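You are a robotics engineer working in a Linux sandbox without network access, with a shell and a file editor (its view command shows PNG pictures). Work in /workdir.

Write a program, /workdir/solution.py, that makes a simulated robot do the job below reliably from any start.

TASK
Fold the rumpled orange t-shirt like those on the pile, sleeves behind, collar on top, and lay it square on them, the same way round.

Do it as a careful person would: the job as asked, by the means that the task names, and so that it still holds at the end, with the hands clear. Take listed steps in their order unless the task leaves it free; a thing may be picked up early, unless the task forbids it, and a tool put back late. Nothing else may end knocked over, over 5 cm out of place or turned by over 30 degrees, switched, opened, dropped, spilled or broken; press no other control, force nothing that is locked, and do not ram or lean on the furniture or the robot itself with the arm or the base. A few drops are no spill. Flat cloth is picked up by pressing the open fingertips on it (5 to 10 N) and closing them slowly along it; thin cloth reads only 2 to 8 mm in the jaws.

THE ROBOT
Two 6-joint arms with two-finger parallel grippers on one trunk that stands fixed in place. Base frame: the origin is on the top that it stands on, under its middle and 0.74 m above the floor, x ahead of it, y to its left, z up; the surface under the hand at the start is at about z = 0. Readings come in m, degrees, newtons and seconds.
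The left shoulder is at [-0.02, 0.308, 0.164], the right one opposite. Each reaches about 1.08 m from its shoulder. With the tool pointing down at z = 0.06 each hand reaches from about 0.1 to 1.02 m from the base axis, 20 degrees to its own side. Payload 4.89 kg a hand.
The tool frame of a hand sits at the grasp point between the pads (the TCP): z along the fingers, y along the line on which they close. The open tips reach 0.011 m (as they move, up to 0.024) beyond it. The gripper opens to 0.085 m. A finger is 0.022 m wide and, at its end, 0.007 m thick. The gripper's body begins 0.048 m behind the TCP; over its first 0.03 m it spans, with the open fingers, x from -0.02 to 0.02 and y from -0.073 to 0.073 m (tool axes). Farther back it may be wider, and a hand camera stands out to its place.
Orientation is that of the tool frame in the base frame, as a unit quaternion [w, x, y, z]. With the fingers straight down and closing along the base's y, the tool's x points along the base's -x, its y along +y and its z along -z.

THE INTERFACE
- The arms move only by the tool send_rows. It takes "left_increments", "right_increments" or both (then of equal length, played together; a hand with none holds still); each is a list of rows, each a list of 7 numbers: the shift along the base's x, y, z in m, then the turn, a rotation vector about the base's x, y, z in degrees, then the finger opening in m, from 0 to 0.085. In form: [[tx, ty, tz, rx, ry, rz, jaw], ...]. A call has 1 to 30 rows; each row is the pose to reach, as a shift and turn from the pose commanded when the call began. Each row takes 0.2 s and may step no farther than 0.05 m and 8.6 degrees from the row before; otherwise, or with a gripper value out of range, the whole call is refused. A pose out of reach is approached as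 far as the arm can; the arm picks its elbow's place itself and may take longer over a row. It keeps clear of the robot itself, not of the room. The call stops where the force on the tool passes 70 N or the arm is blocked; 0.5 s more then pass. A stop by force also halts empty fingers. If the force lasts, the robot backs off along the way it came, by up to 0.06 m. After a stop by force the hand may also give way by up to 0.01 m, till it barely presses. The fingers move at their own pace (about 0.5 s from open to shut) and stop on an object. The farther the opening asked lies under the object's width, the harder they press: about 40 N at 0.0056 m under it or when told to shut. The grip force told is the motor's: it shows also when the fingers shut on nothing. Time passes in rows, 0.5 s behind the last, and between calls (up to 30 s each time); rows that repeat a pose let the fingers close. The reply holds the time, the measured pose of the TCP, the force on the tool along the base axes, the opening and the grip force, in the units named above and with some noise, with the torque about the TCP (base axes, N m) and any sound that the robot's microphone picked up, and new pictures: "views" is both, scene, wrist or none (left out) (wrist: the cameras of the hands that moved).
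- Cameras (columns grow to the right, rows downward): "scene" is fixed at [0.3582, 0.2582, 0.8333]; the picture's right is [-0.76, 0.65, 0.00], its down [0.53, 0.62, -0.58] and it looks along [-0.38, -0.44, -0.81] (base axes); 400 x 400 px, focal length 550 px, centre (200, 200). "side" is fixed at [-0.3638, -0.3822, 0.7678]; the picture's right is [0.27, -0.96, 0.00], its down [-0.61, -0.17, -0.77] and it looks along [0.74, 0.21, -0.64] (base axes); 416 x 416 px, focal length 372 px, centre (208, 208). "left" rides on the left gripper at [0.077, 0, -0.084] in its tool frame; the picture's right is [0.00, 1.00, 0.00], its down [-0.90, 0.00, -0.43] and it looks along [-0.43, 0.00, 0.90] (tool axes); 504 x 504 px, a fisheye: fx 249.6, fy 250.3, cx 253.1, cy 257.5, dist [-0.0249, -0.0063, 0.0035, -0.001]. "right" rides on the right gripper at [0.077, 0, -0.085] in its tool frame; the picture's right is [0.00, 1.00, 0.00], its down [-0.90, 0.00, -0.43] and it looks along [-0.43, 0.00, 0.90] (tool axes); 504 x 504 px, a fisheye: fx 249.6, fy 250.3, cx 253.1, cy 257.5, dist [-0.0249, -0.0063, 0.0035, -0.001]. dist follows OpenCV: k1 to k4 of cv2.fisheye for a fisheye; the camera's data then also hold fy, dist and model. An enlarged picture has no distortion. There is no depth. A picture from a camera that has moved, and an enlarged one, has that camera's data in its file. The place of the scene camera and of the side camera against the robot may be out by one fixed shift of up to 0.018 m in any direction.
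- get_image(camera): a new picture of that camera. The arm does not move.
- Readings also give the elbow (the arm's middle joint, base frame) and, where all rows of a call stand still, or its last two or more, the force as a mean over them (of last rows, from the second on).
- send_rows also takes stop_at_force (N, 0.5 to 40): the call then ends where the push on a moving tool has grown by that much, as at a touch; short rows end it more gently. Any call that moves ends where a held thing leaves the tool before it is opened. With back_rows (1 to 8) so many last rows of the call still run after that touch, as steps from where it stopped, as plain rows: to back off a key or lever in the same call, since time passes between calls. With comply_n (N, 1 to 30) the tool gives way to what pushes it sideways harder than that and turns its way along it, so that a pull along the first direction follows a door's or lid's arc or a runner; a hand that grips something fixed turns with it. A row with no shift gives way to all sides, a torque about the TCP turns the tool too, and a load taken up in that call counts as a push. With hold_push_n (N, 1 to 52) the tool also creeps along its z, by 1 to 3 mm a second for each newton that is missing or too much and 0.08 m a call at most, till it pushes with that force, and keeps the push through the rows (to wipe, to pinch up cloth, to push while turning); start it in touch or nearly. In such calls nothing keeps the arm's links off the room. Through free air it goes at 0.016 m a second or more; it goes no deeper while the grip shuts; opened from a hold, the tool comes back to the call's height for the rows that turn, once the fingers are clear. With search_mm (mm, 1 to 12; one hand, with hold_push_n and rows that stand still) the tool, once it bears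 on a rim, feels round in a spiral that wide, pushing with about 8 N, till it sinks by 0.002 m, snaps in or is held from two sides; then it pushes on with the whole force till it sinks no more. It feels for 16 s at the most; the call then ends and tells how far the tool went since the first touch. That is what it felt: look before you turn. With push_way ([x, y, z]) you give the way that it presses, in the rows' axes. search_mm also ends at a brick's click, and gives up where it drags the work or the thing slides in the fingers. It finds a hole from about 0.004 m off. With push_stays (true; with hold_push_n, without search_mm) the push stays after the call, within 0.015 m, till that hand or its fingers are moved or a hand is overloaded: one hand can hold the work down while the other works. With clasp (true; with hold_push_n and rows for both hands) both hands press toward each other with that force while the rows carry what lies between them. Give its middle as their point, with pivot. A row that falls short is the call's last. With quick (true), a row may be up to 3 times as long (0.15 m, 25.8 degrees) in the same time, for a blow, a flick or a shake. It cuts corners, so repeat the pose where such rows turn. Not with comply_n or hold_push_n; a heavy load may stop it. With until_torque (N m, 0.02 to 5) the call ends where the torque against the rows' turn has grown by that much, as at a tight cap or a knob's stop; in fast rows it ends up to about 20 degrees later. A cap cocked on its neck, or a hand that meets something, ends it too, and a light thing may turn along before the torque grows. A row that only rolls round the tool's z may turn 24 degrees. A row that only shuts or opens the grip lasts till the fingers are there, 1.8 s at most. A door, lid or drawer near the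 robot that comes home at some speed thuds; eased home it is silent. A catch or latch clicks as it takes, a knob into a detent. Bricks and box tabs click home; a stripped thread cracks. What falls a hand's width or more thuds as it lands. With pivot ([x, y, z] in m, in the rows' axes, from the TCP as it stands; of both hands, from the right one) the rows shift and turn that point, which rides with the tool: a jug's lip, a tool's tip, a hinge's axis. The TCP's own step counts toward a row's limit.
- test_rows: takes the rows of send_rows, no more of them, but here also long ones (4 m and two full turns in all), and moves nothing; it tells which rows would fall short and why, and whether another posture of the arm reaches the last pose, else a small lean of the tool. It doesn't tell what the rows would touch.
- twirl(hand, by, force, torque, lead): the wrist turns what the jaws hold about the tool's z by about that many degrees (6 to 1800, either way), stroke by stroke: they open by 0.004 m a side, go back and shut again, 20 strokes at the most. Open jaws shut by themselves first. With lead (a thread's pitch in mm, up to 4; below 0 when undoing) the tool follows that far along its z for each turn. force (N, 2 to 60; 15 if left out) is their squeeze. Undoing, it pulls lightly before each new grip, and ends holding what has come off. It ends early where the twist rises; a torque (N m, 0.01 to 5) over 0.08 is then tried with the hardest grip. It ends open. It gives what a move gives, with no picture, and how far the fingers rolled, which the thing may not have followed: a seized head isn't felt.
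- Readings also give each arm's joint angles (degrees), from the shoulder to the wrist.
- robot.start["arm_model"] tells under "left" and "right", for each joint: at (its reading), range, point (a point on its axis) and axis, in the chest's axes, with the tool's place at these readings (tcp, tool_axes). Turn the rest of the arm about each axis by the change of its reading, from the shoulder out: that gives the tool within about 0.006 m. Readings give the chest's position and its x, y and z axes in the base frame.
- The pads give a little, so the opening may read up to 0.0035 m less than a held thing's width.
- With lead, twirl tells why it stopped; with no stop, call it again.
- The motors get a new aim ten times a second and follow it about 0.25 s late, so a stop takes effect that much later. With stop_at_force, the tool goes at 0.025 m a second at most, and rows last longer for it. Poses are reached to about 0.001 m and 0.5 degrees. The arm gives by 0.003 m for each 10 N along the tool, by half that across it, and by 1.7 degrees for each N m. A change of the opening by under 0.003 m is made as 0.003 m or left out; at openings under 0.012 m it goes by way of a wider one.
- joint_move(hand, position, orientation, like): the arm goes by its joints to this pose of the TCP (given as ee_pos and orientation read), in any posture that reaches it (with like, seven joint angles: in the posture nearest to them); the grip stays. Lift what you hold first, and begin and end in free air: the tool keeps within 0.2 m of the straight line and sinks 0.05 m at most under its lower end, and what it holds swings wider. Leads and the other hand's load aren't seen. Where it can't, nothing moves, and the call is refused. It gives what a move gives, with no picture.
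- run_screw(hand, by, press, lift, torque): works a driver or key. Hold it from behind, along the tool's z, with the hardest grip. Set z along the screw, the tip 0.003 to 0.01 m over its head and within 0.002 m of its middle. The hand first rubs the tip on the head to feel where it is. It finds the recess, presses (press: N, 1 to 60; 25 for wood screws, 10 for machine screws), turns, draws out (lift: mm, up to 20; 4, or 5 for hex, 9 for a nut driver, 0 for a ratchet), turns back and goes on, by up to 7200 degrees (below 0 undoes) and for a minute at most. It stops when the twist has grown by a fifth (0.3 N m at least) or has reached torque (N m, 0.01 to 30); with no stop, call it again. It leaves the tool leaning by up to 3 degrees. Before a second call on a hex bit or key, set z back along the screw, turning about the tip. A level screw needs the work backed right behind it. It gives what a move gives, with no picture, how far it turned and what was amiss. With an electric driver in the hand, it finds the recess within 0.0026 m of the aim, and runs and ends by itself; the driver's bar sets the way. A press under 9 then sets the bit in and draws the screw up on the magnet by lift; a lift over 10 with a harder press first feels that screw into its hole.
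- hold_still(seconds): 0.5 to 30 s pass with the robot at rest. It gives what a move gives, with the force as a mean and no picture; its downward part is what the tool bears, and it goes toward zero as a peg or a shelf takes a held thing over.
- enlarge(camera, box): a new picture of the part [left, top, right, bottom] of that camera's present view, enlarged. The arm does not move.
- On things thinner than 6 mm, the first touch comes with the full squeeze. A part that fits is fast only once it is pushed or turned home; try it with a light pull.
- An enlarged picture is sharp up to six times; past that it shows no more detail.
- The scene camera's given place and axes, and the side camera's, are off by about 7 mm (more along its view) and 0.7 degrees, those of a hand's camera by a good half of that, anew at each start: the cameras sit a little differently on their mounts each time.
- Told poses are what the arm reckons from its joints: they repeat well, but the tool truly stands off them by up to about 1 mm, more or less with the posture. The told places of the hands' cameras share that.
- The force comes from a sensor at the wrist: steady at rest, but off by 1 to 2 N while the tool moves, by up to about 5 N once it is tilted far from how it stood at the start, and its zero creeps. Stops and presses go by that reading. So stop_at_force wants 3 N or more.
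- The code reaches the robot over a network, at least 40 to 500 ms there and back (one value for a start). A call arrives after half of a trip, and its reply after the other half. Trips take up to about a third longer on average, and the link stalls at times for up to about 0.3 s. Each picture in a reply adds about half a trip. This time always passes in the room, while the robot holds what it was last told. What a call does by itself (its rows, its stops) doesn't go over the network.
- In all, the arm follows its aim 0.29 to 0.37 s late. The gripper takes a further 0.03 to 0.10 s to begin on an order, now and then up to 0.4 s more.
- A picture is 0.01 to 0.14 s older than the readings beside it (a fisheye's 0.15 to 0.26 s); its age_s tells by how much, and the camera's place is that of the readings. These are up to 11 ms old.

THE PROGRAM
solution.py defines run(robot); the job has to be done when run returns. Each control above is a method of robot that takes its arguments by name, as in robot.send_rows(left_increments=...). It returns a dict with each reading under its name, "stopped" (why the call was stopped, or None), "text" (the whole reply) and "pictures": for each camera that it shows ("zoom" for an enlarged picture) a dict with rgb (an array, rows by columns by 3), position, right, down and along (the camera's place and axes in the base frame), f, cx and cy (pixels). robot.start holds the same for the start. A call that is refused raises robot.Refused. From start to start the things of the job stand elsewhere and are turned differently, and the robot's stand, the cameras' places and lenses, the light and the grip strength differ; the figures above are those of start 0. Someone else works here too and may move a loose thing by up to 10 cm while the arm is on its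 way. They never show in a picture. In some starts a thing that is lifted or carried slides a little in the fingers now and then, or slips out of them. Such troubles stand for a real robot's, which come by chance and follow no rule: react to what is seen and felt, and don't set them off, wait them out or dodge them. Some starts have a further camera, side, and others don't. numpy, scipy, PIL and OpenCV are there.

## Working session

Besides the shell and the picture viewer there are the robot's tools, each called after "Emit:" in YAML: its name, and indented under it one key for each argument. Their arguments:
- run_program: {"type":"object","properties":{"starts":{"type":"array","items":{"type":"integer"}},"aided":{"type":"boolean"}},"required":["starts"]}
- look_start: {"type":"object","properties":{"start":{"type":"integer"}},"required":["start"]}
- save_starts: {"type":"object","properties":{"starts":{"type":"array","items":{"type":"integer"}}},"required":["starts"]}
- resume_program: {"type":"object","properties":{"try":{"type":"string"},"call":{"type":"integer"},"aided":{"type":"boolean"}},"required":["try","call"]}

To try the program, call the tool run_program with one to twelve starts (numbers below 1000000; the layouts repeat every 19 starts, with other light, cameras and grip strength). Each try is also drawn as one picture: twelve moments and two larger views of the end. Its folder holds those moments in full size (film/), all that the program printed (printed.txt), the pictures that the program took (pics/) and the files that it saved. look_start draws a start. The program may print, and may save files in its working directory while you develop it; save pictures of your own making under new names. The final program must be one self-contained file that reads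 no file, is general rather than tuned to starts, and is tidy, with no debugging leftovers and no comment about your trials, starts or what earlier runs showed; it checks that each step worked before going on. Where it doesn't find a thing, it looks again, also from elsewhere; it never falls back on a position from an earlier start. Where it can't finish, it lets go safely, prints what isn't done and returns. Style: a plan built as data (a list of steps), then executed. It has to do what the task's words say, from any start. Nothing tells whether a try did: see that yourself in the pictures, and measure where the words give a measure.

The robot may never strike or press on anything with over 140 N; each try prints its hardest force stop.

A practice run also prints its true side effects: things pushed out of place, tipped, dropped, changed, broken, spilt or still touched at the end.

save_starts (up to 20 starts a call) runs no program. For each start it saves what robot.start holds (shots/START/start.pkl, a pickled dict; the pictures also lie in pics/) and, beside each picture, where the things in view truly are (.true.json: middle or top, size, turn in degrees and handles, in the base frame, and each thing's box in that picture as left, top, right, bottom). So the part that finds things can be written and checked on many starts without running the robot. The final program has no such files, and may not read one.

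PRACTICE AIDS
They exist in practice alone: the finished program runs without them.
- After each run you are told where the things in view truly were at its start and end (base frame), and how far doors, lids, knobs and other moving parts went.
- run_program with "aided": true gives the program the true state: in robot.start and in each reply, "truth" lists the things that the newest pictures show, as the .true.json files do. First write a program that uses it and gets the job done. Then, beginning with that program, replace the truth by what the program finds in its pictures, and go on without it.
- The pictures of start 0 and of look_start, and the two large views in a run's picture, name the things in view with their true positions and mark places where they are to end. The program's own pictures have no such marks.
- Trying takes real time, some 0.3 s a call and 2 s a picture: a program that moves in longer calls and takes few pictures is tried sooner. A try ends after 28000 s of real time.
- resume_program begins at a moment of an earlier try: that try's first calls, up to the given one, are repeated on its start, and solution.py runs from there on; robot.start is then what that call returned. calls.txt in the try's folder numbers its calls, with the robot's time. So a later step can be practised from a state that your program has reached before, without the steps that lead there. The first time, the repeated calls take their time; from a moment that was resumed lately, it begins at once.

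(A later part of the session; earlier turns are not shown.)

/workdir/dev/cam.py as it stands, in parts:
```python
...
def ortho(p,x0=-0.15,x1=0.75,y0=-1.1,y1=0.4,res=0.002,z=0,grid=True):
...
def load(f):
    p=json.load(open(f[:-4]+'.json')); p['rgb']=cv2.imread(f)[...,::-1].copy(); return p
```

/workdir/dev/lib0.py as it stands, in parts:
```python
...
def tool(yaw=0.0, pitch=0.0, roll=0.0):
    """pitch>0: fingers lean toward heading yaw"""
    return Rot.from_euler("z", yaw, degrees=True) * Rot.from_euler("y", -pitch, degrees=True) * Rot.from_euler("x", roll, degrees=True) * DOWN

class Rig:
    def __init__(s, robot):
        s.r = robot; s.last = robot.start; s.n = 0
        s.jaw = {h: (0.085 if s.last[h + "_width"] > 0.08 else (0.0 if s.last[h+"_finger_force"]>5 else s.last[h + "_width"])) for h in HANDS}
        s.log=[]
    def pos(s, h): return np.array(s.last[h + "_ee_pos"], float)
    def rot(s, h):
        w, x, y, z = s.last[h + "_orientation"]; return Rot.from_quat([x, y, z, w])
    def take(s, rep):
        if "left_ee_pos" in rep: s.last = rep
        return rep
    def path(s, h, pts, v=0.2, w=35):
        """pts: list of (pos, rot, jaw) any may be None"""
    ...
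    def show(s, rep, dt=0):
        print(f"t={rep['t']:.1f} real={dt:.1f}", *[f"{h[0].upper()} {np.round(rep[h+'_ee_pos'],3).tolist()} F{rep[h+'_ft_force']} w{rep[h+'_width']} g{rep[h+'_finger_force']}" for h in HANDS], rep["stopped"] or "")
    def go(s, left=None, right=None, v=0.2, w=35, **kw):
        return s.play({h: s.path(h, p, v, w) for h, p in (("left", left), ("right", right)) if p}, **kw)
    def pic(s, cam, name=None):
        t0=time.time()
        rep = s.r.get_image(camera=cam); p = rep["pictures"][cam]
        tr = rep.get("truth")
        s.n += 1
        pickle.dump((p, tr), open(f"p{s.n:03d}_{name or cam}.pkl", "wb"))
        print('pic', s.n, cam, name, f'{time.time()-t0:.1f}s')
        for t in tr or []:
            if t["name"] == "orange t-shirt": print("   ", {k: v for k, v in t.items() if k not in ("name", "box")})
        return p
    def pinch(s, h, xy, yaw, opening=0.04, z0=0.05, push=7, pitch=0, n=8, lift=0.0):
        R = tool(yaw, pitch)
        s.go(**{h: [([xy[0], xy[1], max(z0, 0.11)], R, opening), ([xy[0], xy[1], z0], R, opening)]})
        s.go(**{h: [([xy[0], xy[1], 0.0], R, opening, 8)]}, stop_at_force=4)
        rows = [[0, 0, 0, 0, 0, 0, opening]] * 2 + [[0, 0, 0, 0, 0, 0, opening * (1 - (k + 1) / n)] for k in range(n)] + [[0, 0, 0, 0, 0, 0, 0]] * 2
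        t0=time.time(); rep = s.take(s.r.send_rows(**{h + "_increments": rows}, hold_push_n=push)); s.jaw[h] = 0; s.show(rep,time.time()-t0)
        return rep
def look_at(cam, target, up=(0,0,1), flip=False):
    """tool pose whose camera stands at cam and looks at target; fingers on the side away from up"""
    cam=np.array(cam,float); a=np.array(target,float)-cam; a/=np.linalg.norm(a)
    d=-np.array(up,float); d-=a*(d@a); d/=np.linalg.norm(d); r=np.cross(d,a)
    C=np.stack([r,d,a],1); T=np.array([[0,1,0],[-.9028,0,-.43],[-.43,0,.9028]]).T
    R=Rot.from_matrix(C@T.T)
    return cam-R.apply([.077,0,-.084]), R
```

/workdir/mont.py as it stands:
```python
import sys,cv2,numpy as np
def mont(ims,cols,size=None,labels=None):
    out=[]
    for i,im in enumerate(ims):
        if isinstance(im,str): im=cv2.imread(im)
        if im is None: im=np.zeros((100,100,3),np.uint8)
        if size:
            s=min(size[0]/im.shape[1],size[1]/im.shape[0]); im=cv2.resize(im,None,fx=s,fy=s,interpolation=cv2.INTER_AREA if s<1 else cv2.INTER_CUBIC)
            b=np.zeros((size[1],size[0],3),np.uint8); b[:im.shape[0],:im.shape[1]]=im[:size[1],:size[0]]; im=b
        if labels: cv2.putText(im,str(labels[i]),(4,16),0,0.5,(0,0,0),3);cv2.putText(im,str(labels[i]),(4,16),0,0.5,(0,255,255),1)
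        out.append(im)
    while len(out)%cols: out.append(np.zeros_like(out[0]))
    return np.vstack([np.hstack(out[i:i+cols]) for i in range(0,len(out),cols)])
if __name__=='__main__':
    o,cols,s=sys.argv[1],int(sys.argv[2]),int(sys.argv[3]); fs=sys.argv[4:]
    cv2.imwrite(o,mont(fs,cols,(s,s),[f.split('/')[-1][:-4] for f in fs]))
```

```bash
cd /workdir && python3 - <<'E'
s=open('dev/lib0.py').read()
i=s.index('    def pinch('); j=s.index('def look_at')
s=s[:i]+'''    def pinch(s, spots, opening=0.04, z0=0.04, push=7, n=4, over=0.11):
        """spots: hand -> (xy, R)"""
        s.go(**{h: [([*xy[:2], over], R, opening), ([*xy[:2], z0], R, opening)] for h, (xy, R) in spots.items()}, v=0.23, w=41)
        for h, (xy, R) in spots.items():
            s.go(**{h: [([*xy[:2], 0.015], R, opening, 1)]}, stop_at_force=3)
        rows = [[0, 0, 0, 0, 0, 0, opening * (1 - (k + 1) / n)] for k in range(n)] + [[0, 0, 0, 0, 0, 0, 0]]
        t0=time.time(); rep = s.take(s.r.send_rows(**{h + "_increments": rows for h in spots}, hold_push_n=push)); s.show(rep,time.time()-t0)
        for h in spots: s.jaw[h] = 0
        return rep
    def truth(s):
        for t in s.tr:
            if t["name"] == "orange t-shirt": return {k: np.array(v) for k, v in t.items()}
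'''+s[j:]
s=s.replace('''        tr = rep.get("truth")
''','''        tr = rep.get("truth"); s.tr = tr or s.tr
''').replace("s.log=[]","s.tr=robot.start.get('truth')").replace('if k not in ("name", "box")','if k not in ("name", "box","corners")')
s+='''
def unit(v):
    v=np.array(v,float); return v/np.linalg.norm(v)
def hd(v): return float(np.degrees(np.arctan2(v[1],v[0])))
def near(a,ref,per=180): return (a-ref+per/2)%per-per/2+ref
def rz(v,a): return Rot.from_euler('z',a,degrees=True).apply([v[0],v[1],0])[:2]
'''
open('dev/lib0.py','w').write(s)
E
cat > dev/e3.py <<'E'
def run(robot):
    g = Rig(robot)
    T=g.truth(); 
    var={0.263:0,0.255:90,0.264:180,0.249:-90}[round(float(T['centre'][0]),3)]
    A=T['own_corners'][3]; a=hd(T['neck']-T['centre'])-187
    a=near(a,0,360)
    print('var',var,a)
    g.go(left=[([0.3,0.15,0.4],tool(-45))])
    g.pinch({'right':(A,tool(a+ (0 if var!=-90 else 180)))})
    y1={0:a,90:a+90,180:a+180,-90:a+90}[var]
    g.go(right=[([A[0],A[1],0.2],),([0.36,-0.1,0.5],)],v=0.22)
    if var==180:
        g.go(right=[(None,tool(a+90)),(None,tool(y1))],w=42)
    elif var: g.go(right=[(None,tool(y1 if var>0 else a+270-1))],w=42)
    g.go(right=[([0.38,-0.12,0.44],),([0.40,-0.55,0.06],)],v=0.2,left=[(None,None,None,6),([0.42,-0.22,0.3],tool(0,-25))])
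    g.pic('left')
    T=g.truth(); B=T['own_corners'][2]
    g.pinch({'left':(B,tool(-45))})
    g.go(left=[([B[0],B[1],0.15],),([0.45,-0.1,0.42],)],right=[([0.4,-0.5,0.15],),([0.45,-0.42,0.42],)])
    g.go(left=[([0.45,-0.04,0.42],None,None,2)],right=[([0.45,-0.48,0.42],None,None,2)],stop_at_force=3)
    g.pic('side'); g.pic('left')
    l,r=g.pos('left'),g.pos('right')
    g.go(left=[([0.5,l[1],0.32],),([0.24,l[1],0.045],),(None,None,0.04,2),([0.24,l[1],0.2],),([0.42,-0.25,0.4],tool(0,-25),0.085)],
         right=[([0.5,r[1],0.32],),([0.24,r[1],0.045],),(None,None,0.04,2),([0.24,r[1],0.2],),([0.35,-0.7,0.3],)])
    g.pic('left')
E
cat dev/lib0.py dev/e3.py > solution.py
```

```text
(no output)
```

Emit:
run_program:
  starts: [17,2,6,8]
  aided: true

```text
start 17: the program ran to its end; ended at 44 s after 16 calls; force stops 0; side effects: promo tee is still touched; picture: runs/005_start17/film.png
truly, at the start (base frame, m): orange t-shirt middle [0.263, -0.092, 0.026], its own corners (two of the hem, then the upper outer ends) [[0.267, -0.073, 0.001], [0.215, -0.115, 0.001], [0.182, -0.141, 0.005], [0.327, -0.016, 0.001]], the middle of its top edge [0.149, -0.107, 0.001], 24% lying open; folded orange t-shirt middle [0.157, -0.645, 0.052], turned -91.0 degrees; folded orange t-shirt middle [0.169, -0.647, 0.031], turned -90.0 degrees; folded orange t-shirt middle [0.162, -0.644, 0.01], turned -93.0 degrees
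truly, at the end (base frame, m): orange t-shirt middle [0.32, -0.306, 0.018], its own corners (two of the hem, then the upper outer ends) [[0.493, -0.484, 0.011], [0.482, -0.197, 0.002], [0.239, -0.038, 0.033], [0.263, -0.48, 0.04]], the middle of its top edge [0.296, -0.283, 0.006], 64% lying open; yellow plug middle [0.214, 0.072, 0.008], turned -90.0 degrees; yellow lead middle [0.18, 0.126, 0.003]; folded orange t-shirt middle [0.157, -0.645, 0.052], turned -91.0 degrees; folded orange t-shirt middle [0.169, -0.647, 0.031], turned -90.0 degrees; folded orange t-shirt middle [0.162, -0.644, 0.01], turned -93.0 degrees; yellow plug middle [0.214, 0.18, 0.008], turned -90.0 degrees; white plug middle [0.216, 0.224, 0.008], turned -90.0 degrees; white lead middle [0.18, 0.279, 0.003]
.3, 0.15, 0.4] F[0.3, 0.0, -0.1] w0.0852 g0.0 R [0.327, -0.016, 0.026] F[-0.3, 0.8, 2.3] w0.0396 g0.1 stopped in row 1 (right hand): the force on the tool changed by as much as was asked; the commanded pose now lies on the row's line, as far along as the tool got
t=15.4 real=105.4 L [0.3, 0.15, 0.4] F[0.0, -0.1, -0.1] w0.0852 g0.0 R [0.328, -0.016, 0.028] F[0.7, 0.0, 5.7] w0.0085 g7.5 
t=18.5 real=39.6 L [0.3, 0.15, 0.4] F[0.3, -0.1, -0.3] w0.0852 g0.0 R [0.359, -0.1, 0.497] F[-0.5, 0.4, -0.8] w0.0081 g6.9 
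t=22.7 real=40.6 L [0.42, -0.22, 0.299] F[1.1, 1.1, 0.3] w0.0852 g0.2 R [0.4, -0.551, 0.061] F[0.3, 0.4, 0.0] w0.0081 g7.0 
pic 1 left None 3.2s
    {'centre': [0.369, -0.375, 0.017], 'top_z': 0.055, 'own_corners': [[0.484, -0.32, 0.012], [0.418, -0.243, 0.002], [0.293, -0.178, 0.01], [0.404, -0.551, 0.036]], 'lies_open': 0.39, 'neck': [0.334, -0.362, 0.022]}
t=25.4 real=23.1 L [0.293, -0.178, 0.041] F[-0.4, 0.4, 0.7] w0.04 g0.1 R [0.4, -0.55, 0.061] F[0.0, 0.5, 0.3] w0.0081 g6.9 
t=27.1 real=15.6 L [0.293, -0.178, 0.026] F[0.0, 0.4, 2.0] w0.04 g0.3 R [0.4, -0.55, 0.061] F[0.4, 0.6, 0.0] w0.0081 g6.7 stopped in row 1 (left hand): the force on the tool changed by as much as was asked; the commanded pose now lies on the row's line, as far along as the tool got
t=34.1 real=73.4 L [0.294, -0.178, 0.026] F[-1.3, -0.9, 6.8] w0.0032 g12.4 R [0.4, -0.55, 0.061] F[0.1, 0.7, 0.0] w0.0081 g6.7 
t=37.4 real=30.5 L [0.45, -0.099, 0.417] F[-0.4, 0.0, -0.3] w0.0032 g12.2 R [0.449, -0.42, 0.42] F[0.0, 0.3, -0.8] w0.0081 g7.1 
t=40.6 real=25.5 L [0.45, -0.041, 0.42] F[-0.4, -2.6, -0.2] w0.0032 g12.9 R [0.45, -0.48, 0.42] F[0.4, 2.8, 0.0] w0.0085 g8.1 
pic 2 side None 2.3s
    {'centre': [0.45, -0.305, 0.316], 'top_z': 0.42, 'own_corners': [[0.45, -0.469, 0.13], [0.452, -0.185, 0.104], [0.448, -0.039, 0.407], [0.454, -0.48, 0.395]], 'lies_open': 0.15, 'neck': [0.469, -0.282, 0.344]}
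pic 3 left None 2.4s
    {'centre': [0.45, -0.305, 0.315], 'top_z': 0.42, 'own_corners': [[0.45, -0.469, 0.13], [0.453, -0.186, 0.103], [0.448, -0.039, 0.407], [0.454, -0.48, 0.395]], 'lies_open': 0.14, 'neck': [0.465, -0.282, 0.343]}
t=44.2 real=29.1 L [0.24, -0.041, 0.046] F[0.4, -2.1, 0.3] w0.0032 g12.8 R [0.26, -0.48, 0.066] F[0.3, 2.6, 0.5] w0.0085 g7.5 
pic 4 left None 2.2s
    {'centre': [0.32, -0.306, 0.018], 'top_z': 0.059, 'own_corners': [[0.493, -0.484, 0.011], [0.481, -0.197, 0.002], [0.239, -0.038, 0.033], [0.263, -0.48, 0.04]], 'lies_open': 0.64, 'neck': [0.296, -0.283, 0.006]}

start 2: the program ran to its end; ended at 37 s after 17 calls; force stops 0; side effects: promo tee is still touched; picture: runs/005_start2/film.png
truly, at the start (base frame, m): orange t-shirt middle [0.255, -0.074, 0.026], its own corners (two of the hem, then the upper outer ends) [[0.261, -0.056, 0.001], [0.204, -0.091, 0.001], [0.168, -0.113, 0.005], [0.327, -0.006, 0.001]], the middle of its top edge [0.14, -0.076, 0.001], 24% lying open; yellow plug middle [0.214, 0.072, 0.008], turned -90.0 degrees; yellow lead middle [0.18, 0.126, 0.003]; yellow plug middle [0.214, 0.18, 0.008], turned -90.0 degrees; white plug middle [0.217, 0.224, 0.008], turned -90.0 degrees
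truly, at the end (base frame, m): orange t-shirt middle [0.272, -0.246, 0.022], its own corners (two of the hem, then the upper outer ends) [[0.224, -0.207, 0.011], [0.316, -0.059, 0.002], [0.24, -0.063, 0.027], [0.262, -0.452, 0.043]], the middle of its top edge [0.217, -0.286, 0.002], 31% lying open; yellow plug middle [0.214, 0.072, 0.008], turned -90.0 degrees; yellow lead middle [0.18, 0.126, 0.003]; folded orange t-shirt middle [0.158, -0.649, 0.031], turned -74.0 degrees; folded orange t-shirt middle [0.146, -0.652, 0.052], turned -75.0 degrees; folded orange t-shirt middle [0.151, -0.643, 0.01], turned -77.0 degrees; yellow plug middle [0.214, 0.18, 0.008], turned -90.0 degrees; white plug middle [0.217, 0.224, 0.008], turned -90.0 degrees; white lead middle [0.18, 0.279, 0.003]; white plug middle [0.217, 0.332, 0.008], turned -90.0 degrees
F[0.1, 0.2, 0.0] w0.0853 g0.1 R [0.328, -0.006, 0.027] F[-0.6, -0.9, 8.1] w0.0072 g15.5 
t=13.4 real=39.5 L [0.3, 0.15, 0.4] F[0.4, 0.0, 0.1] w0.0853 g0.0 R [0.359, -0.1, 0.497] F[0.1, 0.0, -0.8] w0.0067 g15.6 
t=16.3 real=36.3 L [0.3, 0.15, 0.4] F[0.3, 0.0, 0.2] w0.0853 g0.0 R [0.359, -0.1, 0.497] F[0.2, -0.1, -0.9] w0.0067 g14.3 
t=20.6 real=49.8 L [0.42, -0.22, 0.3] F[-1.2, 0.8, -1.0] w0.0853 g0.1 R [0.4, -0.55, 0.06] F[-0.1, 0.5, 0.0] w0.0067 g13.8 
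pic 1 left None 3.9s
    {'centre': [0.402, -0.389, 0.016], 'top_z': 0.055, 'own_corners': [[0.336, -0.31, 0.034], [0.461, -0.172, 0.004], [0.377, -0.246, 0.001], [0.4, -0.546, 0.035]], 'lies_open': 0.4, 'neck': [0.296, -0.416, 0.017]}
t=23.3 real=26.7 L [0.377, -0.246, 0.041] F[-0.5, 0.3, -0.2] w0.0397 g0.1 R [0.4, -0.55, 0.06] F[-0.2, 0.6, 0.0] w0.0067 g14.3 
t=24.9 real=15.5 L [0.377, -0.246, 0.027] F[-0.5, 0.6, 2.7] w0.0397 g0.4 R [0.4, -0.55, 0.06] F[-0.2, 0.6, -0.1] w0.0067 g14.2 stopped in row 1 (left hand): the force on the tool changed by as much as was asked; the commanded pose now lies on the row's line, as far along as the tool got
t=27.4 real=31.4 L [0.378, -0.246, 0.028] F[-1.1, 1.3, 7.4] w0.0067 g16.5 R [0.4, -0.55, 0.06] F[-0.1, 0.7, 0.2] w0.0067 g14.0 
t=30.6 real=34.5 L [0.45, -0.099, 0.417] F[0.3, -0.5, 0.0] w0.0067 g16.0 R [0.45, -0.42, 0.42] F[0.2, 0.3, -0.7] w0.0067 g14.7 
t=33.1 real=27.7 L [0.449, -0.063, 0.419] F[0.1, -2.1, -0.1] w0.0067 g16.6 R [0.45, -0.456, 0.42] F[-0.2, 2.2, -0.3] w0.0067 g13.9 stopped in row 2 (right hand): the force on the tool changed by as much as was asked; the commanded pose now lies on the row's line, as far along as the tool got
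pic 2 side None 2.4s
    {'centre': [0.462, -0.246, 0.369], 'top_z': 0.415, 'own_corners': [[0.42, -0.205, 0.374], [0.452, -0.06, 0.308], [0.448, -0.062, 0.4], [0.45, -0.451, 0.395]], 'lies_open': 0.24, 'neck': [0.417, -0.286, 0.283]}
pic 3 left None 2.9s
    {'centre': [0.463, -0.246, 0.369], 'top_z': 0.415, 'own_corners': [[0.42, -0.205, 0.373], [0.453, -0.062, 0.307], [0.448, -0.062, 0.4], [0.45, -0.451, 0.395]], 'lies_open': 0.24, 'neck': [0.42, -0.285, 0.282]}
t=36.7 real=32.2 L [0.241, -0.064, 0.046] F[0.7, -2.3, 0.0] w0.0067 g16.1 R [0.262, -0.457, 0.068] F[-0.1, 2.9, 0.4] w0.0067 g14.3 
pic 4 left None 2.6s
    {'centre': [0.272, -0.246, 0.022], 'top_z': 0.063, 'own_corners': [[0.224, -0.207, 0.011], [0.316, -0.059, 0.002], [0.24, -0.063, 0.027], [0.262, -0.452, 0.043]], 'lies_open': 0.31, 'neck': [0.217, -0.286, 0.002]}

start 6: the program crashed; ended at 38 s after 13 calls; force stops 0; side effects: promo tee is still touched; picture: runs/005_start6/film.png
truly, at the start (base frame, m): orange t-shirt middle [0.264, -0.112, 0.026], its own corners (two of the hem, then the upper outer ends) [[0.265, -0.093, 0.001], [0.22, -0.143, 0.001], [0.193, -0.175, 0.005], [0.314, -0.027, 0.001]], the middle of its top edge [0.154, -0.147, 0.001], 24% lying open; yellow plug middle [0.214, 0.072, 0.008], turned -90.0 degrees; folded orange t-shirt middle [0.121, -0.662, 0.052], turned -83.0 degrees; folded orange t-shirt middle [0.133, -0.657, 0.031], turned -82.0 degrees; yellow plug middle [0.214, 0.18, 0.008], turned -90.0 degrees; yellow lead middle [0.18, 0.126, 0.003]
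truly, at the end (base frame, m): orange t-shirt middle [0.405, -0.165, 0.144], its own corners (two of the hem, then the upper outer ends) [[0.367, -0.257, 0.083], [0.401, -0.047, 0.016], [0.411, -0.072, 0.033], [0.375, -0.203, 0.337]], the middle of its top edge [0.434, -0.213, 0.14], 14% lying open; yellow plug middle [0.214, 0.072, 0.008], turned -90.0 degrees; yellow lead middle [0.18, 0.126, 0.003]; yellow plug middle [0.214, 0.18, 0.008], turned -90.0 degrees; white plug middle [0.217, 0.224, 0.008], turned -90.0 degrees; white lead middle [0.18, 0.279, 0.003]; white plug middle [0.217, 0.332, 0.008], turned -90.0 degrees
] w0.0068 g17.2 
t=13.4 real=37.3 L [0.3, 0.15, 0.4] F[0.6, 0.5, -0.2] w0.0853 g0.1 R [0.359, -0.101, 0.497] F[-0.6, -0.5, -0.7] w0.0068 g17.1 
t=18.6 real=57.0 L [0.3, 0.15, 0.4] F[0.5, 0.3, -0.1] w0.0853 g0.2 R [0.359, -0.101, 0.497] F[-0.1, -0.5, -0.8] w0.0065 g15.1 
t=20.3 real=18.7 L [0.3, 0.15, 0.4] F[0.6, 0.5, -0.1] w0.0853 g0.1 R [0.383, -0.196, 0.37] F[0.3, 0.2, -0.4] w0.0065 g15.0 
pic 1 left None 2.4s
    {'centre': [0.403, -0.161, 0.147], 'top_z': 0.363, 'own_corners': [[0.36, -0.245, 0.087], [0.376, -0.062, 0.002], [0.4, -0.069, 0.001], [0.376, -0.198, 0.342]], 'lies_open': 0.14, 'neck': [0.436, -0.204, 0.145]}
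t=23.3 real=27.2 L [0.4, -0.069, 0.04] F[0.1, 0.6, 1.0] w0.0401 g0.2 R [0.383, -0.196, 0.37] F[-0.3, 0.0, -1.1] w0.0065 g15.4 
t=24.8 real=12.1 L [0.401, -0.069, 0.03] F[0.0, 0.1, 2.8] w0.0401 g0.5 R [0.383, -0.196, 0.37] F[0.0, 0.6, -1.5] w0.0065 g15.4 stopped in row 1 (left hand): the force on the tool changed by as much as was asked; the commanded pose now lies on the row's line, as far along as the tool got
t=36.6 real=100.7 L [0.401, -0.069, 0.031] F[0.1, -0.2, 6.1] w0.0037 g8.0 R [0.383, -0.196, 0.37] F[0.0, 0.5, -1.4] w0.0065 g15.7 
t=37.5 real=10.0 L [0.4, -0.069, 0.068] F[0.5, -0.1, -0.1] w0.0031 g6.7 R [0.383, -0.202, 0.364] F[0.1, 0.5, -0.1] w0.0065 g15.9 
Traceback (most recent call last):
  File "solution.py", line 110, in run
    g.go(left=[([0.45,-0.04,0.42],None,None,2)],right=[([0.45,-0.48,0.42],None,None,2)],stop_at_force=3)
    ~~~~^^^^^^^^^^^^^^^^^^^^^^^^^^^^^^^^^^^^^^^^^^^^^^^^^^^^^^^^^^^^^^^^^^^^^^^^^^^^^^^^^^^^^^^^^^^^^^^^
  File "solution.py", line 55, in go
    return s.play({h: s.path(h, p, v, w) for h, p in (("left", left), ("right", right)) if p}, **kw)
           ~~~~~~^^^^^^^^^^^^^^^^^^^^^^^^^^^^^^^^^^^^^^^^^^^^^^^^^^^^^^^^^^^^^^^^^^^^^^^^^^^^^^^^^^^
  File "solution.py", line 48, in play
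    rep = s.take(s.r.send_rows(views=views if i >= n else "none", **args, **kw))
                 ~~~~~~~~~~~~~^^^^^^^^^^^^^^^^^^^^^^^^^^^^^^^^^^^^^^^^^^^^^^^^^
Refused: row 1 steps farther than a row can; nothing moved

start 8: the program crashed; ended at 37 s after 13 calls; force stops 0; side effects: promo tee is still touched; picture: runs/005_start8/film.png
truly, at the start (base frame, m): orange t-shirt middle [0.249, -0.133, 0.026], its own corners (two of the hem, then the upper outer ends) [[0.262, -0.12, 0.001], [0.195, -0.127, 0.001], [0.154, -0.132, 0.005], [0.343, -0.103, 0.001]], the middle of its top edge [0.144, -0.086, 0.001], 24% lying open; yellow plug middle [0.214, 0.072, 0.008], turned -90.0 degrees; yellow lead middle [0.18, 0.126, 0.003]; yellow plug middle [0.214, 0.18, 0.008], turned -90.0 degrees
truly, at the end (base frame, m): orange t-shirt middle [0.365, -0.131, 0.258], its own corners (two of the hem, then the upper outer ends) [[0.296, -0.096, 0.201], [0.427, -0.089, 0.047], [0.37, -0.199, 0.055], [0.365, -0.103, 0.454]], the middle of its top edge [0.344, -0.145, 0.273], 13% lying open; yellow plug middle [0.214, 0.072, 0.008], turned -90.0 degrees; yellow lead middle [0.18, 0.126, 0.003]; yellow plug middle [0.214, 0.18, 0.008], turned -90.0 degrees; white plug middle [0.217, 0.224, 0.008], turned -90.0 degrees; white lead middle [0.18, 0.279, 0.003]
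0.3, 6.8] w0.0072 g11.7 
t=19.7 real=39.4 L [0.3, 0.15, 0.4] F[0.9, 0.3, -0.4] w0.0851 g0.0 R [0.36, -0.1, 0.497] F[0.4, -0.8, -1.3] w0.0072 g11.1 
t=22.1 real=24.4 L [0.3, 0.15, 0.4] F[0.8, 0.1, -0.3] w0.0851 g0.1 R [0.358, -0.098, 0.497] F[0.1, -0.2, -0.8] w0.0067 g10.3 
t=23.1 real=10.4 L [0.3, 0.15, 0.4] F[0.6, 0.2, -0.7] w0.0851 g0.0 R [0.361, -0.1, 0.488] F[-0.1, -0.1, -0.3] w0.0067 g10.8 
pic 1 left None 2.7s
    {'centre': [0.343, -0.115, 0.262], 'top_z': 0.482, 'own_corners': [[0.334, -0.039, 0.209], [0.403, -0.155, 0.051], [0.3, -0.146, 0.055], [0.365, -0.098, 0.46]], 'lies_open': 0.12, 'neck': [0.318, -0.051, 0.272]}
t=26.6 real=28.5 L [0.299, -0.146, 0.04] F[-0.3, 0.2, -0.2] w0.0397 g0.1 R [0.362, -0.1, 0.488] F[0.1, 0.1, -0.8] w0.0067 g10.5 
t=28.4 real=14.4 L [0.3, -0.146, 0.022] F[-0.7, -0.7, 0.9] w0.0397 g0.1 R [0.362, -0.1, 0.488] F[0.1, 0.0, -0.7] w0.0067 g10.8 stopped in row 1 (left hand): the force on the tool changed by as much as was asked; the commanded pose now lies on the row's line, as far along as the tool got
t=35.6 real=56.0 L [0.301, -0.146, 0.024] F[0.1, 1.0, 5.7] w0.0 g18.0 R [0.362, -0.1, 0.488] F[-0.2, -0.1, -0.6] w0.0067 g10.4 
t=36.6 real=9.6 L [0.3, -0.146, 0.053] F[0.2, -0.3, -0.6] w0.0 g18.2 R [0.361, -0.105, 0.482] F[0.5, 0.2, -0.2] w0.0067 g11.1 
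Traceback (most recent call last):
  File "solution.py", line 110, in run
    g.go(left=[([0.45,-0.04,0.42],None,None,2)],right=[([0.45,-0.48,0.42],None,None,2)],stop_at_force=3)
    ~~~~^^^^^^^^^^^^^^^^^^^^^^^^^^^^^^^^^^^^^^^^^^^^^^^^^^^^^^^^^^^^^^^^^^^^^^^^^^^^^^^^^^^^^^^^^^^^^^^^
  File "solution.py", line 55, in go
    return s.play({h: s.path(h, p, v, w) for h, p in (("left", left), ("right", right)) if p}, **kw)
           ~~~~~~^^^^^^^^^^^^^^^^^^^^^^^^^^^^^^^^^^^^^^^^^^^^^^^^^^^^^^^^^^^^^^^^^^^^^^^^^^^^^^^^^^^
  File "solution.py", line 48, in play
    rep = s.take(s.r.send_rows(views=views if i >= n else "none", **args, **kw))
                 ~~~~~~~~~~~~~^^^^^^^^^^^^^^^^^^^^^^^^^^^^^^^^^^^^^^^^^^^^^^^^^
Refused: row 1 steps farther than a row can; nothing moved
```

```bash
cd /workdir; ls -ld --time-style=full-iso runs/*; python3 mont.py v/a.png 4 480 $(ls runs/00[5-9]*/pics/*.png | grep -v '/000_')
```

```text
drwxr-xr-x 3 agent agent 4096 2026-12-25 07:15:25.877029295 +0000 runs/002_start17
drwxr-xr-x 4 agent agent 4096 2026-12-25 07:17:12.157024522 +0000 runs/003_start17
drwxr-xr-x 4 agent agent 4096 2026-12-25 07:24:04.073006023 +0000 runs/004_start17
drwxr-xr-x 4 agent agent 4096 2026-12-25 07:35:36.108974944 +0000 runs/005_start17
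drwxr-xr-x 4 agent agent 4096 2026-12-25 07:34:48.104977100 +0000 runs/005_start2
drwxr-xr-x 4 agent agent 4096 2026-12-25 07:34:02.884979131 +0000 runs/005_start6
drwxr-xr-x 4 agent agent 4096 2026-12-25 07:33:56.100979436 +0000 runs/005_start8
```

View /workdir/v/a.png

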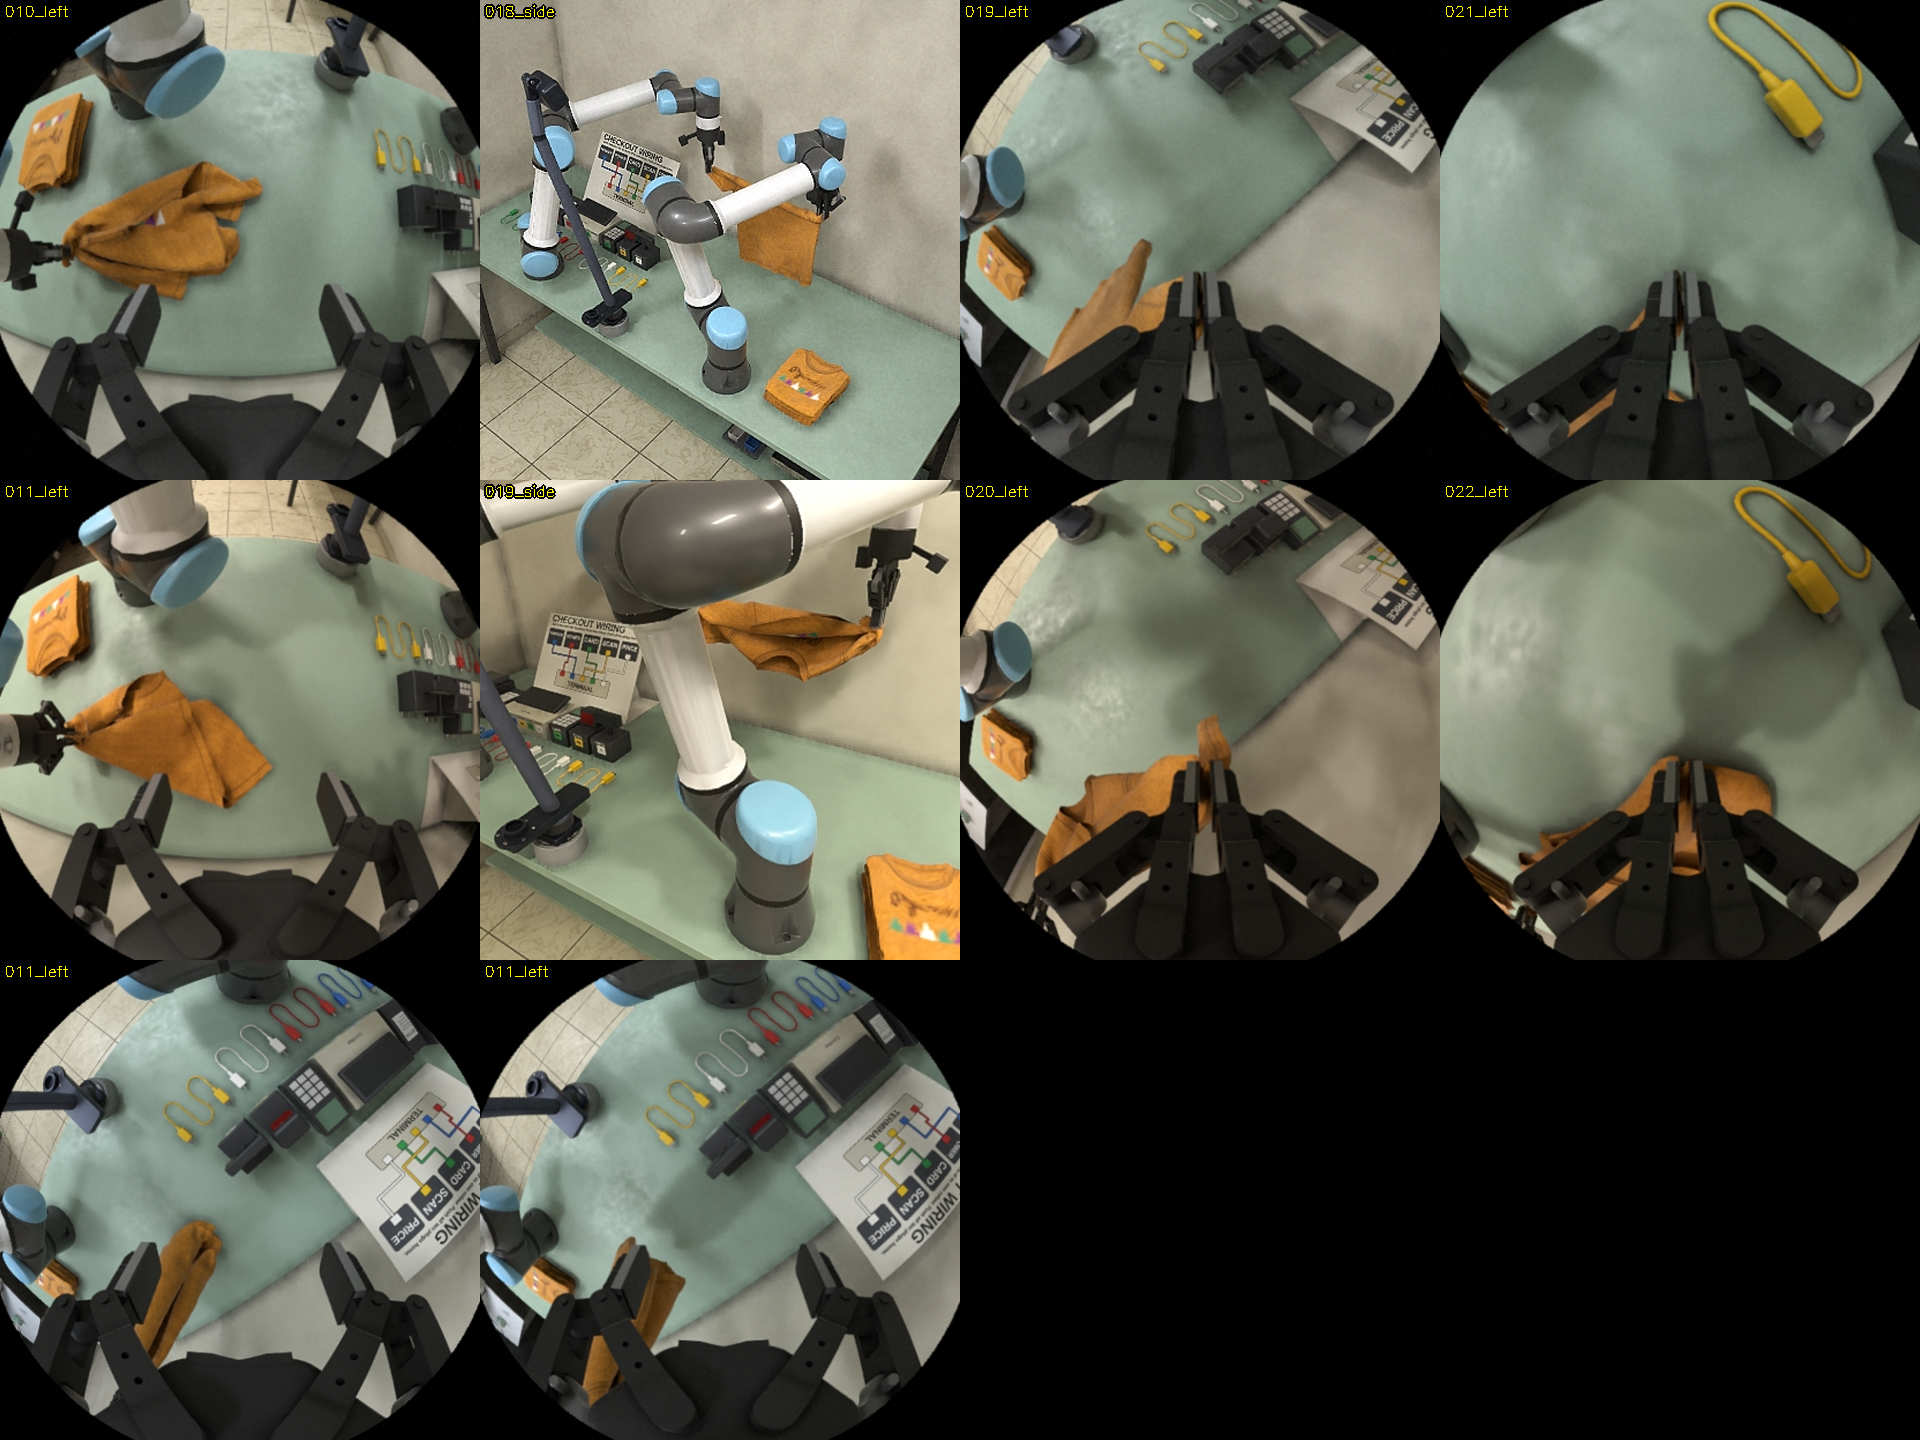

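```bash
cd /workdir && python3 - <<'E'
s=open('dev/lib0.py').read()
s=s.replace("class Rig:",'''import builtins, re
def print(*a):
    with open("log.txt","a") as f: builtins.print(*a,file=f)
class Rig:''')
s=s.replace('''rep["stopped"] or "")''','''(rep["stopped"] or "")[:60])
        for l in rep['text'].split('\\n'):
            if not re.match(r't:|(left|right)_|chest|(left |right )?joints allow|stopped in row . .(left|right) hand.: the force on the tool ch',l): print('   !',l)''')
s=s.replace('''if s.last[h+"_finger_force"]>5''','''if s.last[h+"_finger_force"]>3''')
open('dev/lib0.py','w').write(s)
E
cat runs/005_start17/calls.txt | tail -4
cat > dev/e4.py <<'E'
def run(robot):
    g = Rig(robot)
    l,r=g.pos('left'),g.pos('right')
    print(robot.test_rows(right_increments=[[-0.02,0,-0.02,0,0,0,0]])['text'])
    g.go(left=[(l+[0,0,-0.01],),(None,None,0.04,2),(l+[0,0,0.1],),([0.42,-0.25,0.35],tool(0,-25),0.085)],
         right=[(r+[0,0,-0.0],),(None,None,0.04,2),(r+[0.02,0,0.1],),([0.4,-0.7,0.3],)])
    g.pic('left')
    robot.enlarge(camera='left',box=[100,80,400,380])
E
cat dev/lib0.py dev/e4.py > solution.py
```

```text
13 40.7 s get_image
14 40.8 s get_image
15 44.2 s send_rows
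16 44.3 s get_image
```

Emit:
resume_program:
  try: "005_start17"
  call: 16
  aided: true

```text
start 17: the program ran to its end; ended at 49 s after 4 calls; force stops 0; side effects: none; picture: runs/006_start17/film.png
truly, at the start (base frame, m): orange t-shirt middle [0.263, -0.092, 0.026], its own corners (two of the hem, then the upper outer ends) [[0.267, -0.073, 0.001], [0.215, -0.115, 0.001], [0.182, -0.141, 0.005], [0.327, -0.016, 0.001]], the middle of its top edge [0.149, -0.107, 0.001], 24% lying open; folded orange t-shirt middle [0.157, -0.645, 0.052], turned -91.0 degrees; folded orange t-shirt middle [0.169, -0.647, 0.031], turned -90.0 degrees; folded orange t-shirt middle [0.162, -0.644, 0.01], turned -93.0 degrees
truly, at the end (base frame, m): orange t-shirt middle [0.314, -0.324, 0.007], its own corners (two of the hem, then the upper outer ends) [[0.503, -0.488, 0.011], [0.475, -0.199, 0.002], [0.217, -0.079, 0.007], [0.267, -0.485, 0.015]], the middle of its top edge [0.292, -0.302, 0.006], 68% lying open; folded orange t-shirt middle [0.157, -0.645, 0.052], turned -91.0 degrees; folded orange t-shirt middle [0.169, -0.647, 0.031], turned -90.0 degrees; folded orange t-shirt middle [0.162, -0.644, 0.01], turned -93.0 degrees
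```

```bash
cd /workdir; d=$(ls -d runs/*/ | tail -1); ls $d $d/pics; cat $d/log.txt; python3 mont.py v/a.png 2 900 $(ls $d/pics/*.png | tail -2)
```

```text
runs/006_start17/:
calls.txt
film
film.png
log.txt
p001_left.pkl
pics
printed.txt
solution.py

runs/006_start17//pics:
022_left.json
022_left.png
026_left.json
026_left.png
027_zoom.json
027_zoom.png
right hand would fall short: row 1 (row 1: the arm would meet the robot's body; short by 0.028 m and 0.0 degrees; no clear posture reaches the last pose from here; it does with the tool turned by [0.0, 15.0, 0.0] degrees about the base axes)
t=49.0 real=15.0 L [0.413, -0.242, 0.342] F[0.6, 0.8, 0.1] w0.0852 g0.0 R [0.4, -0.7, 0.3] F[-0.4, 0.5, 0.0] w0.0404 g0.0 
   ! left hand out of reach, approached as far as the arm can: row 15 (row 15: joint 3 at its end (1 is at the shoulder); short by 0.013 m and 2.0 degrees)
pic 1 left None 2.3s
    {'centre': [0.314, -0.324, 0.007], 'top_z': 0.04, 'own_corners': [[0.503, -0.488, 0.011], [0.475, -0.199, 0.002], [0.217, -0.079, 0.007], [0.267, -0.485, 0.015]], 'lies_open': 0.68, 'neck': [0.292, -0.302, 0.006]}
```

View /workdir/v/a.png

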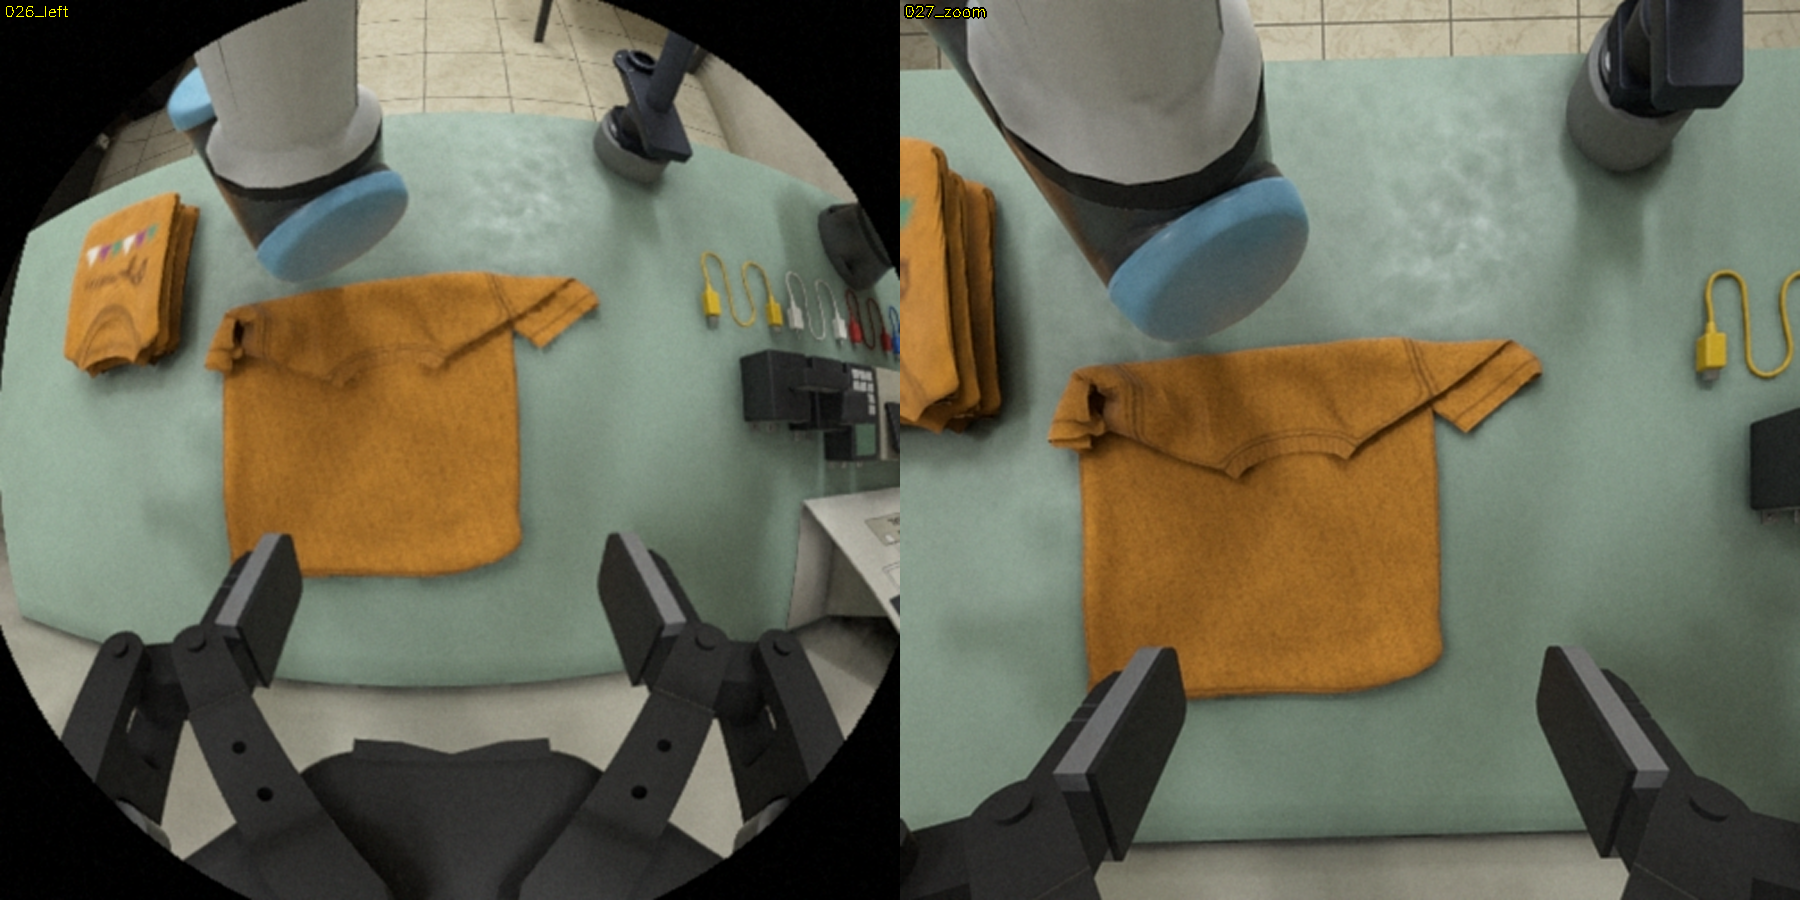

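```bash
cd /workdir; python3 -c "
import sys; sys.path.insert(0,'dev')
from cam import *
p=load('runs/006_start17/pics/027_zoom.png')
im=ortho(p,0.15,0.55,-0.55,0.0,0.0004,z=0.005)
p=load('runs/003_start17/pics/005_zoom.png')
b=ortho(p,0.0,0.4,-0.78,-0.5,0.0004,z=0.06)
cv2.imwrite('v/a.png',np.hstack([im[:1000],b[:1000]]))
"
```

```text
(no output)
```

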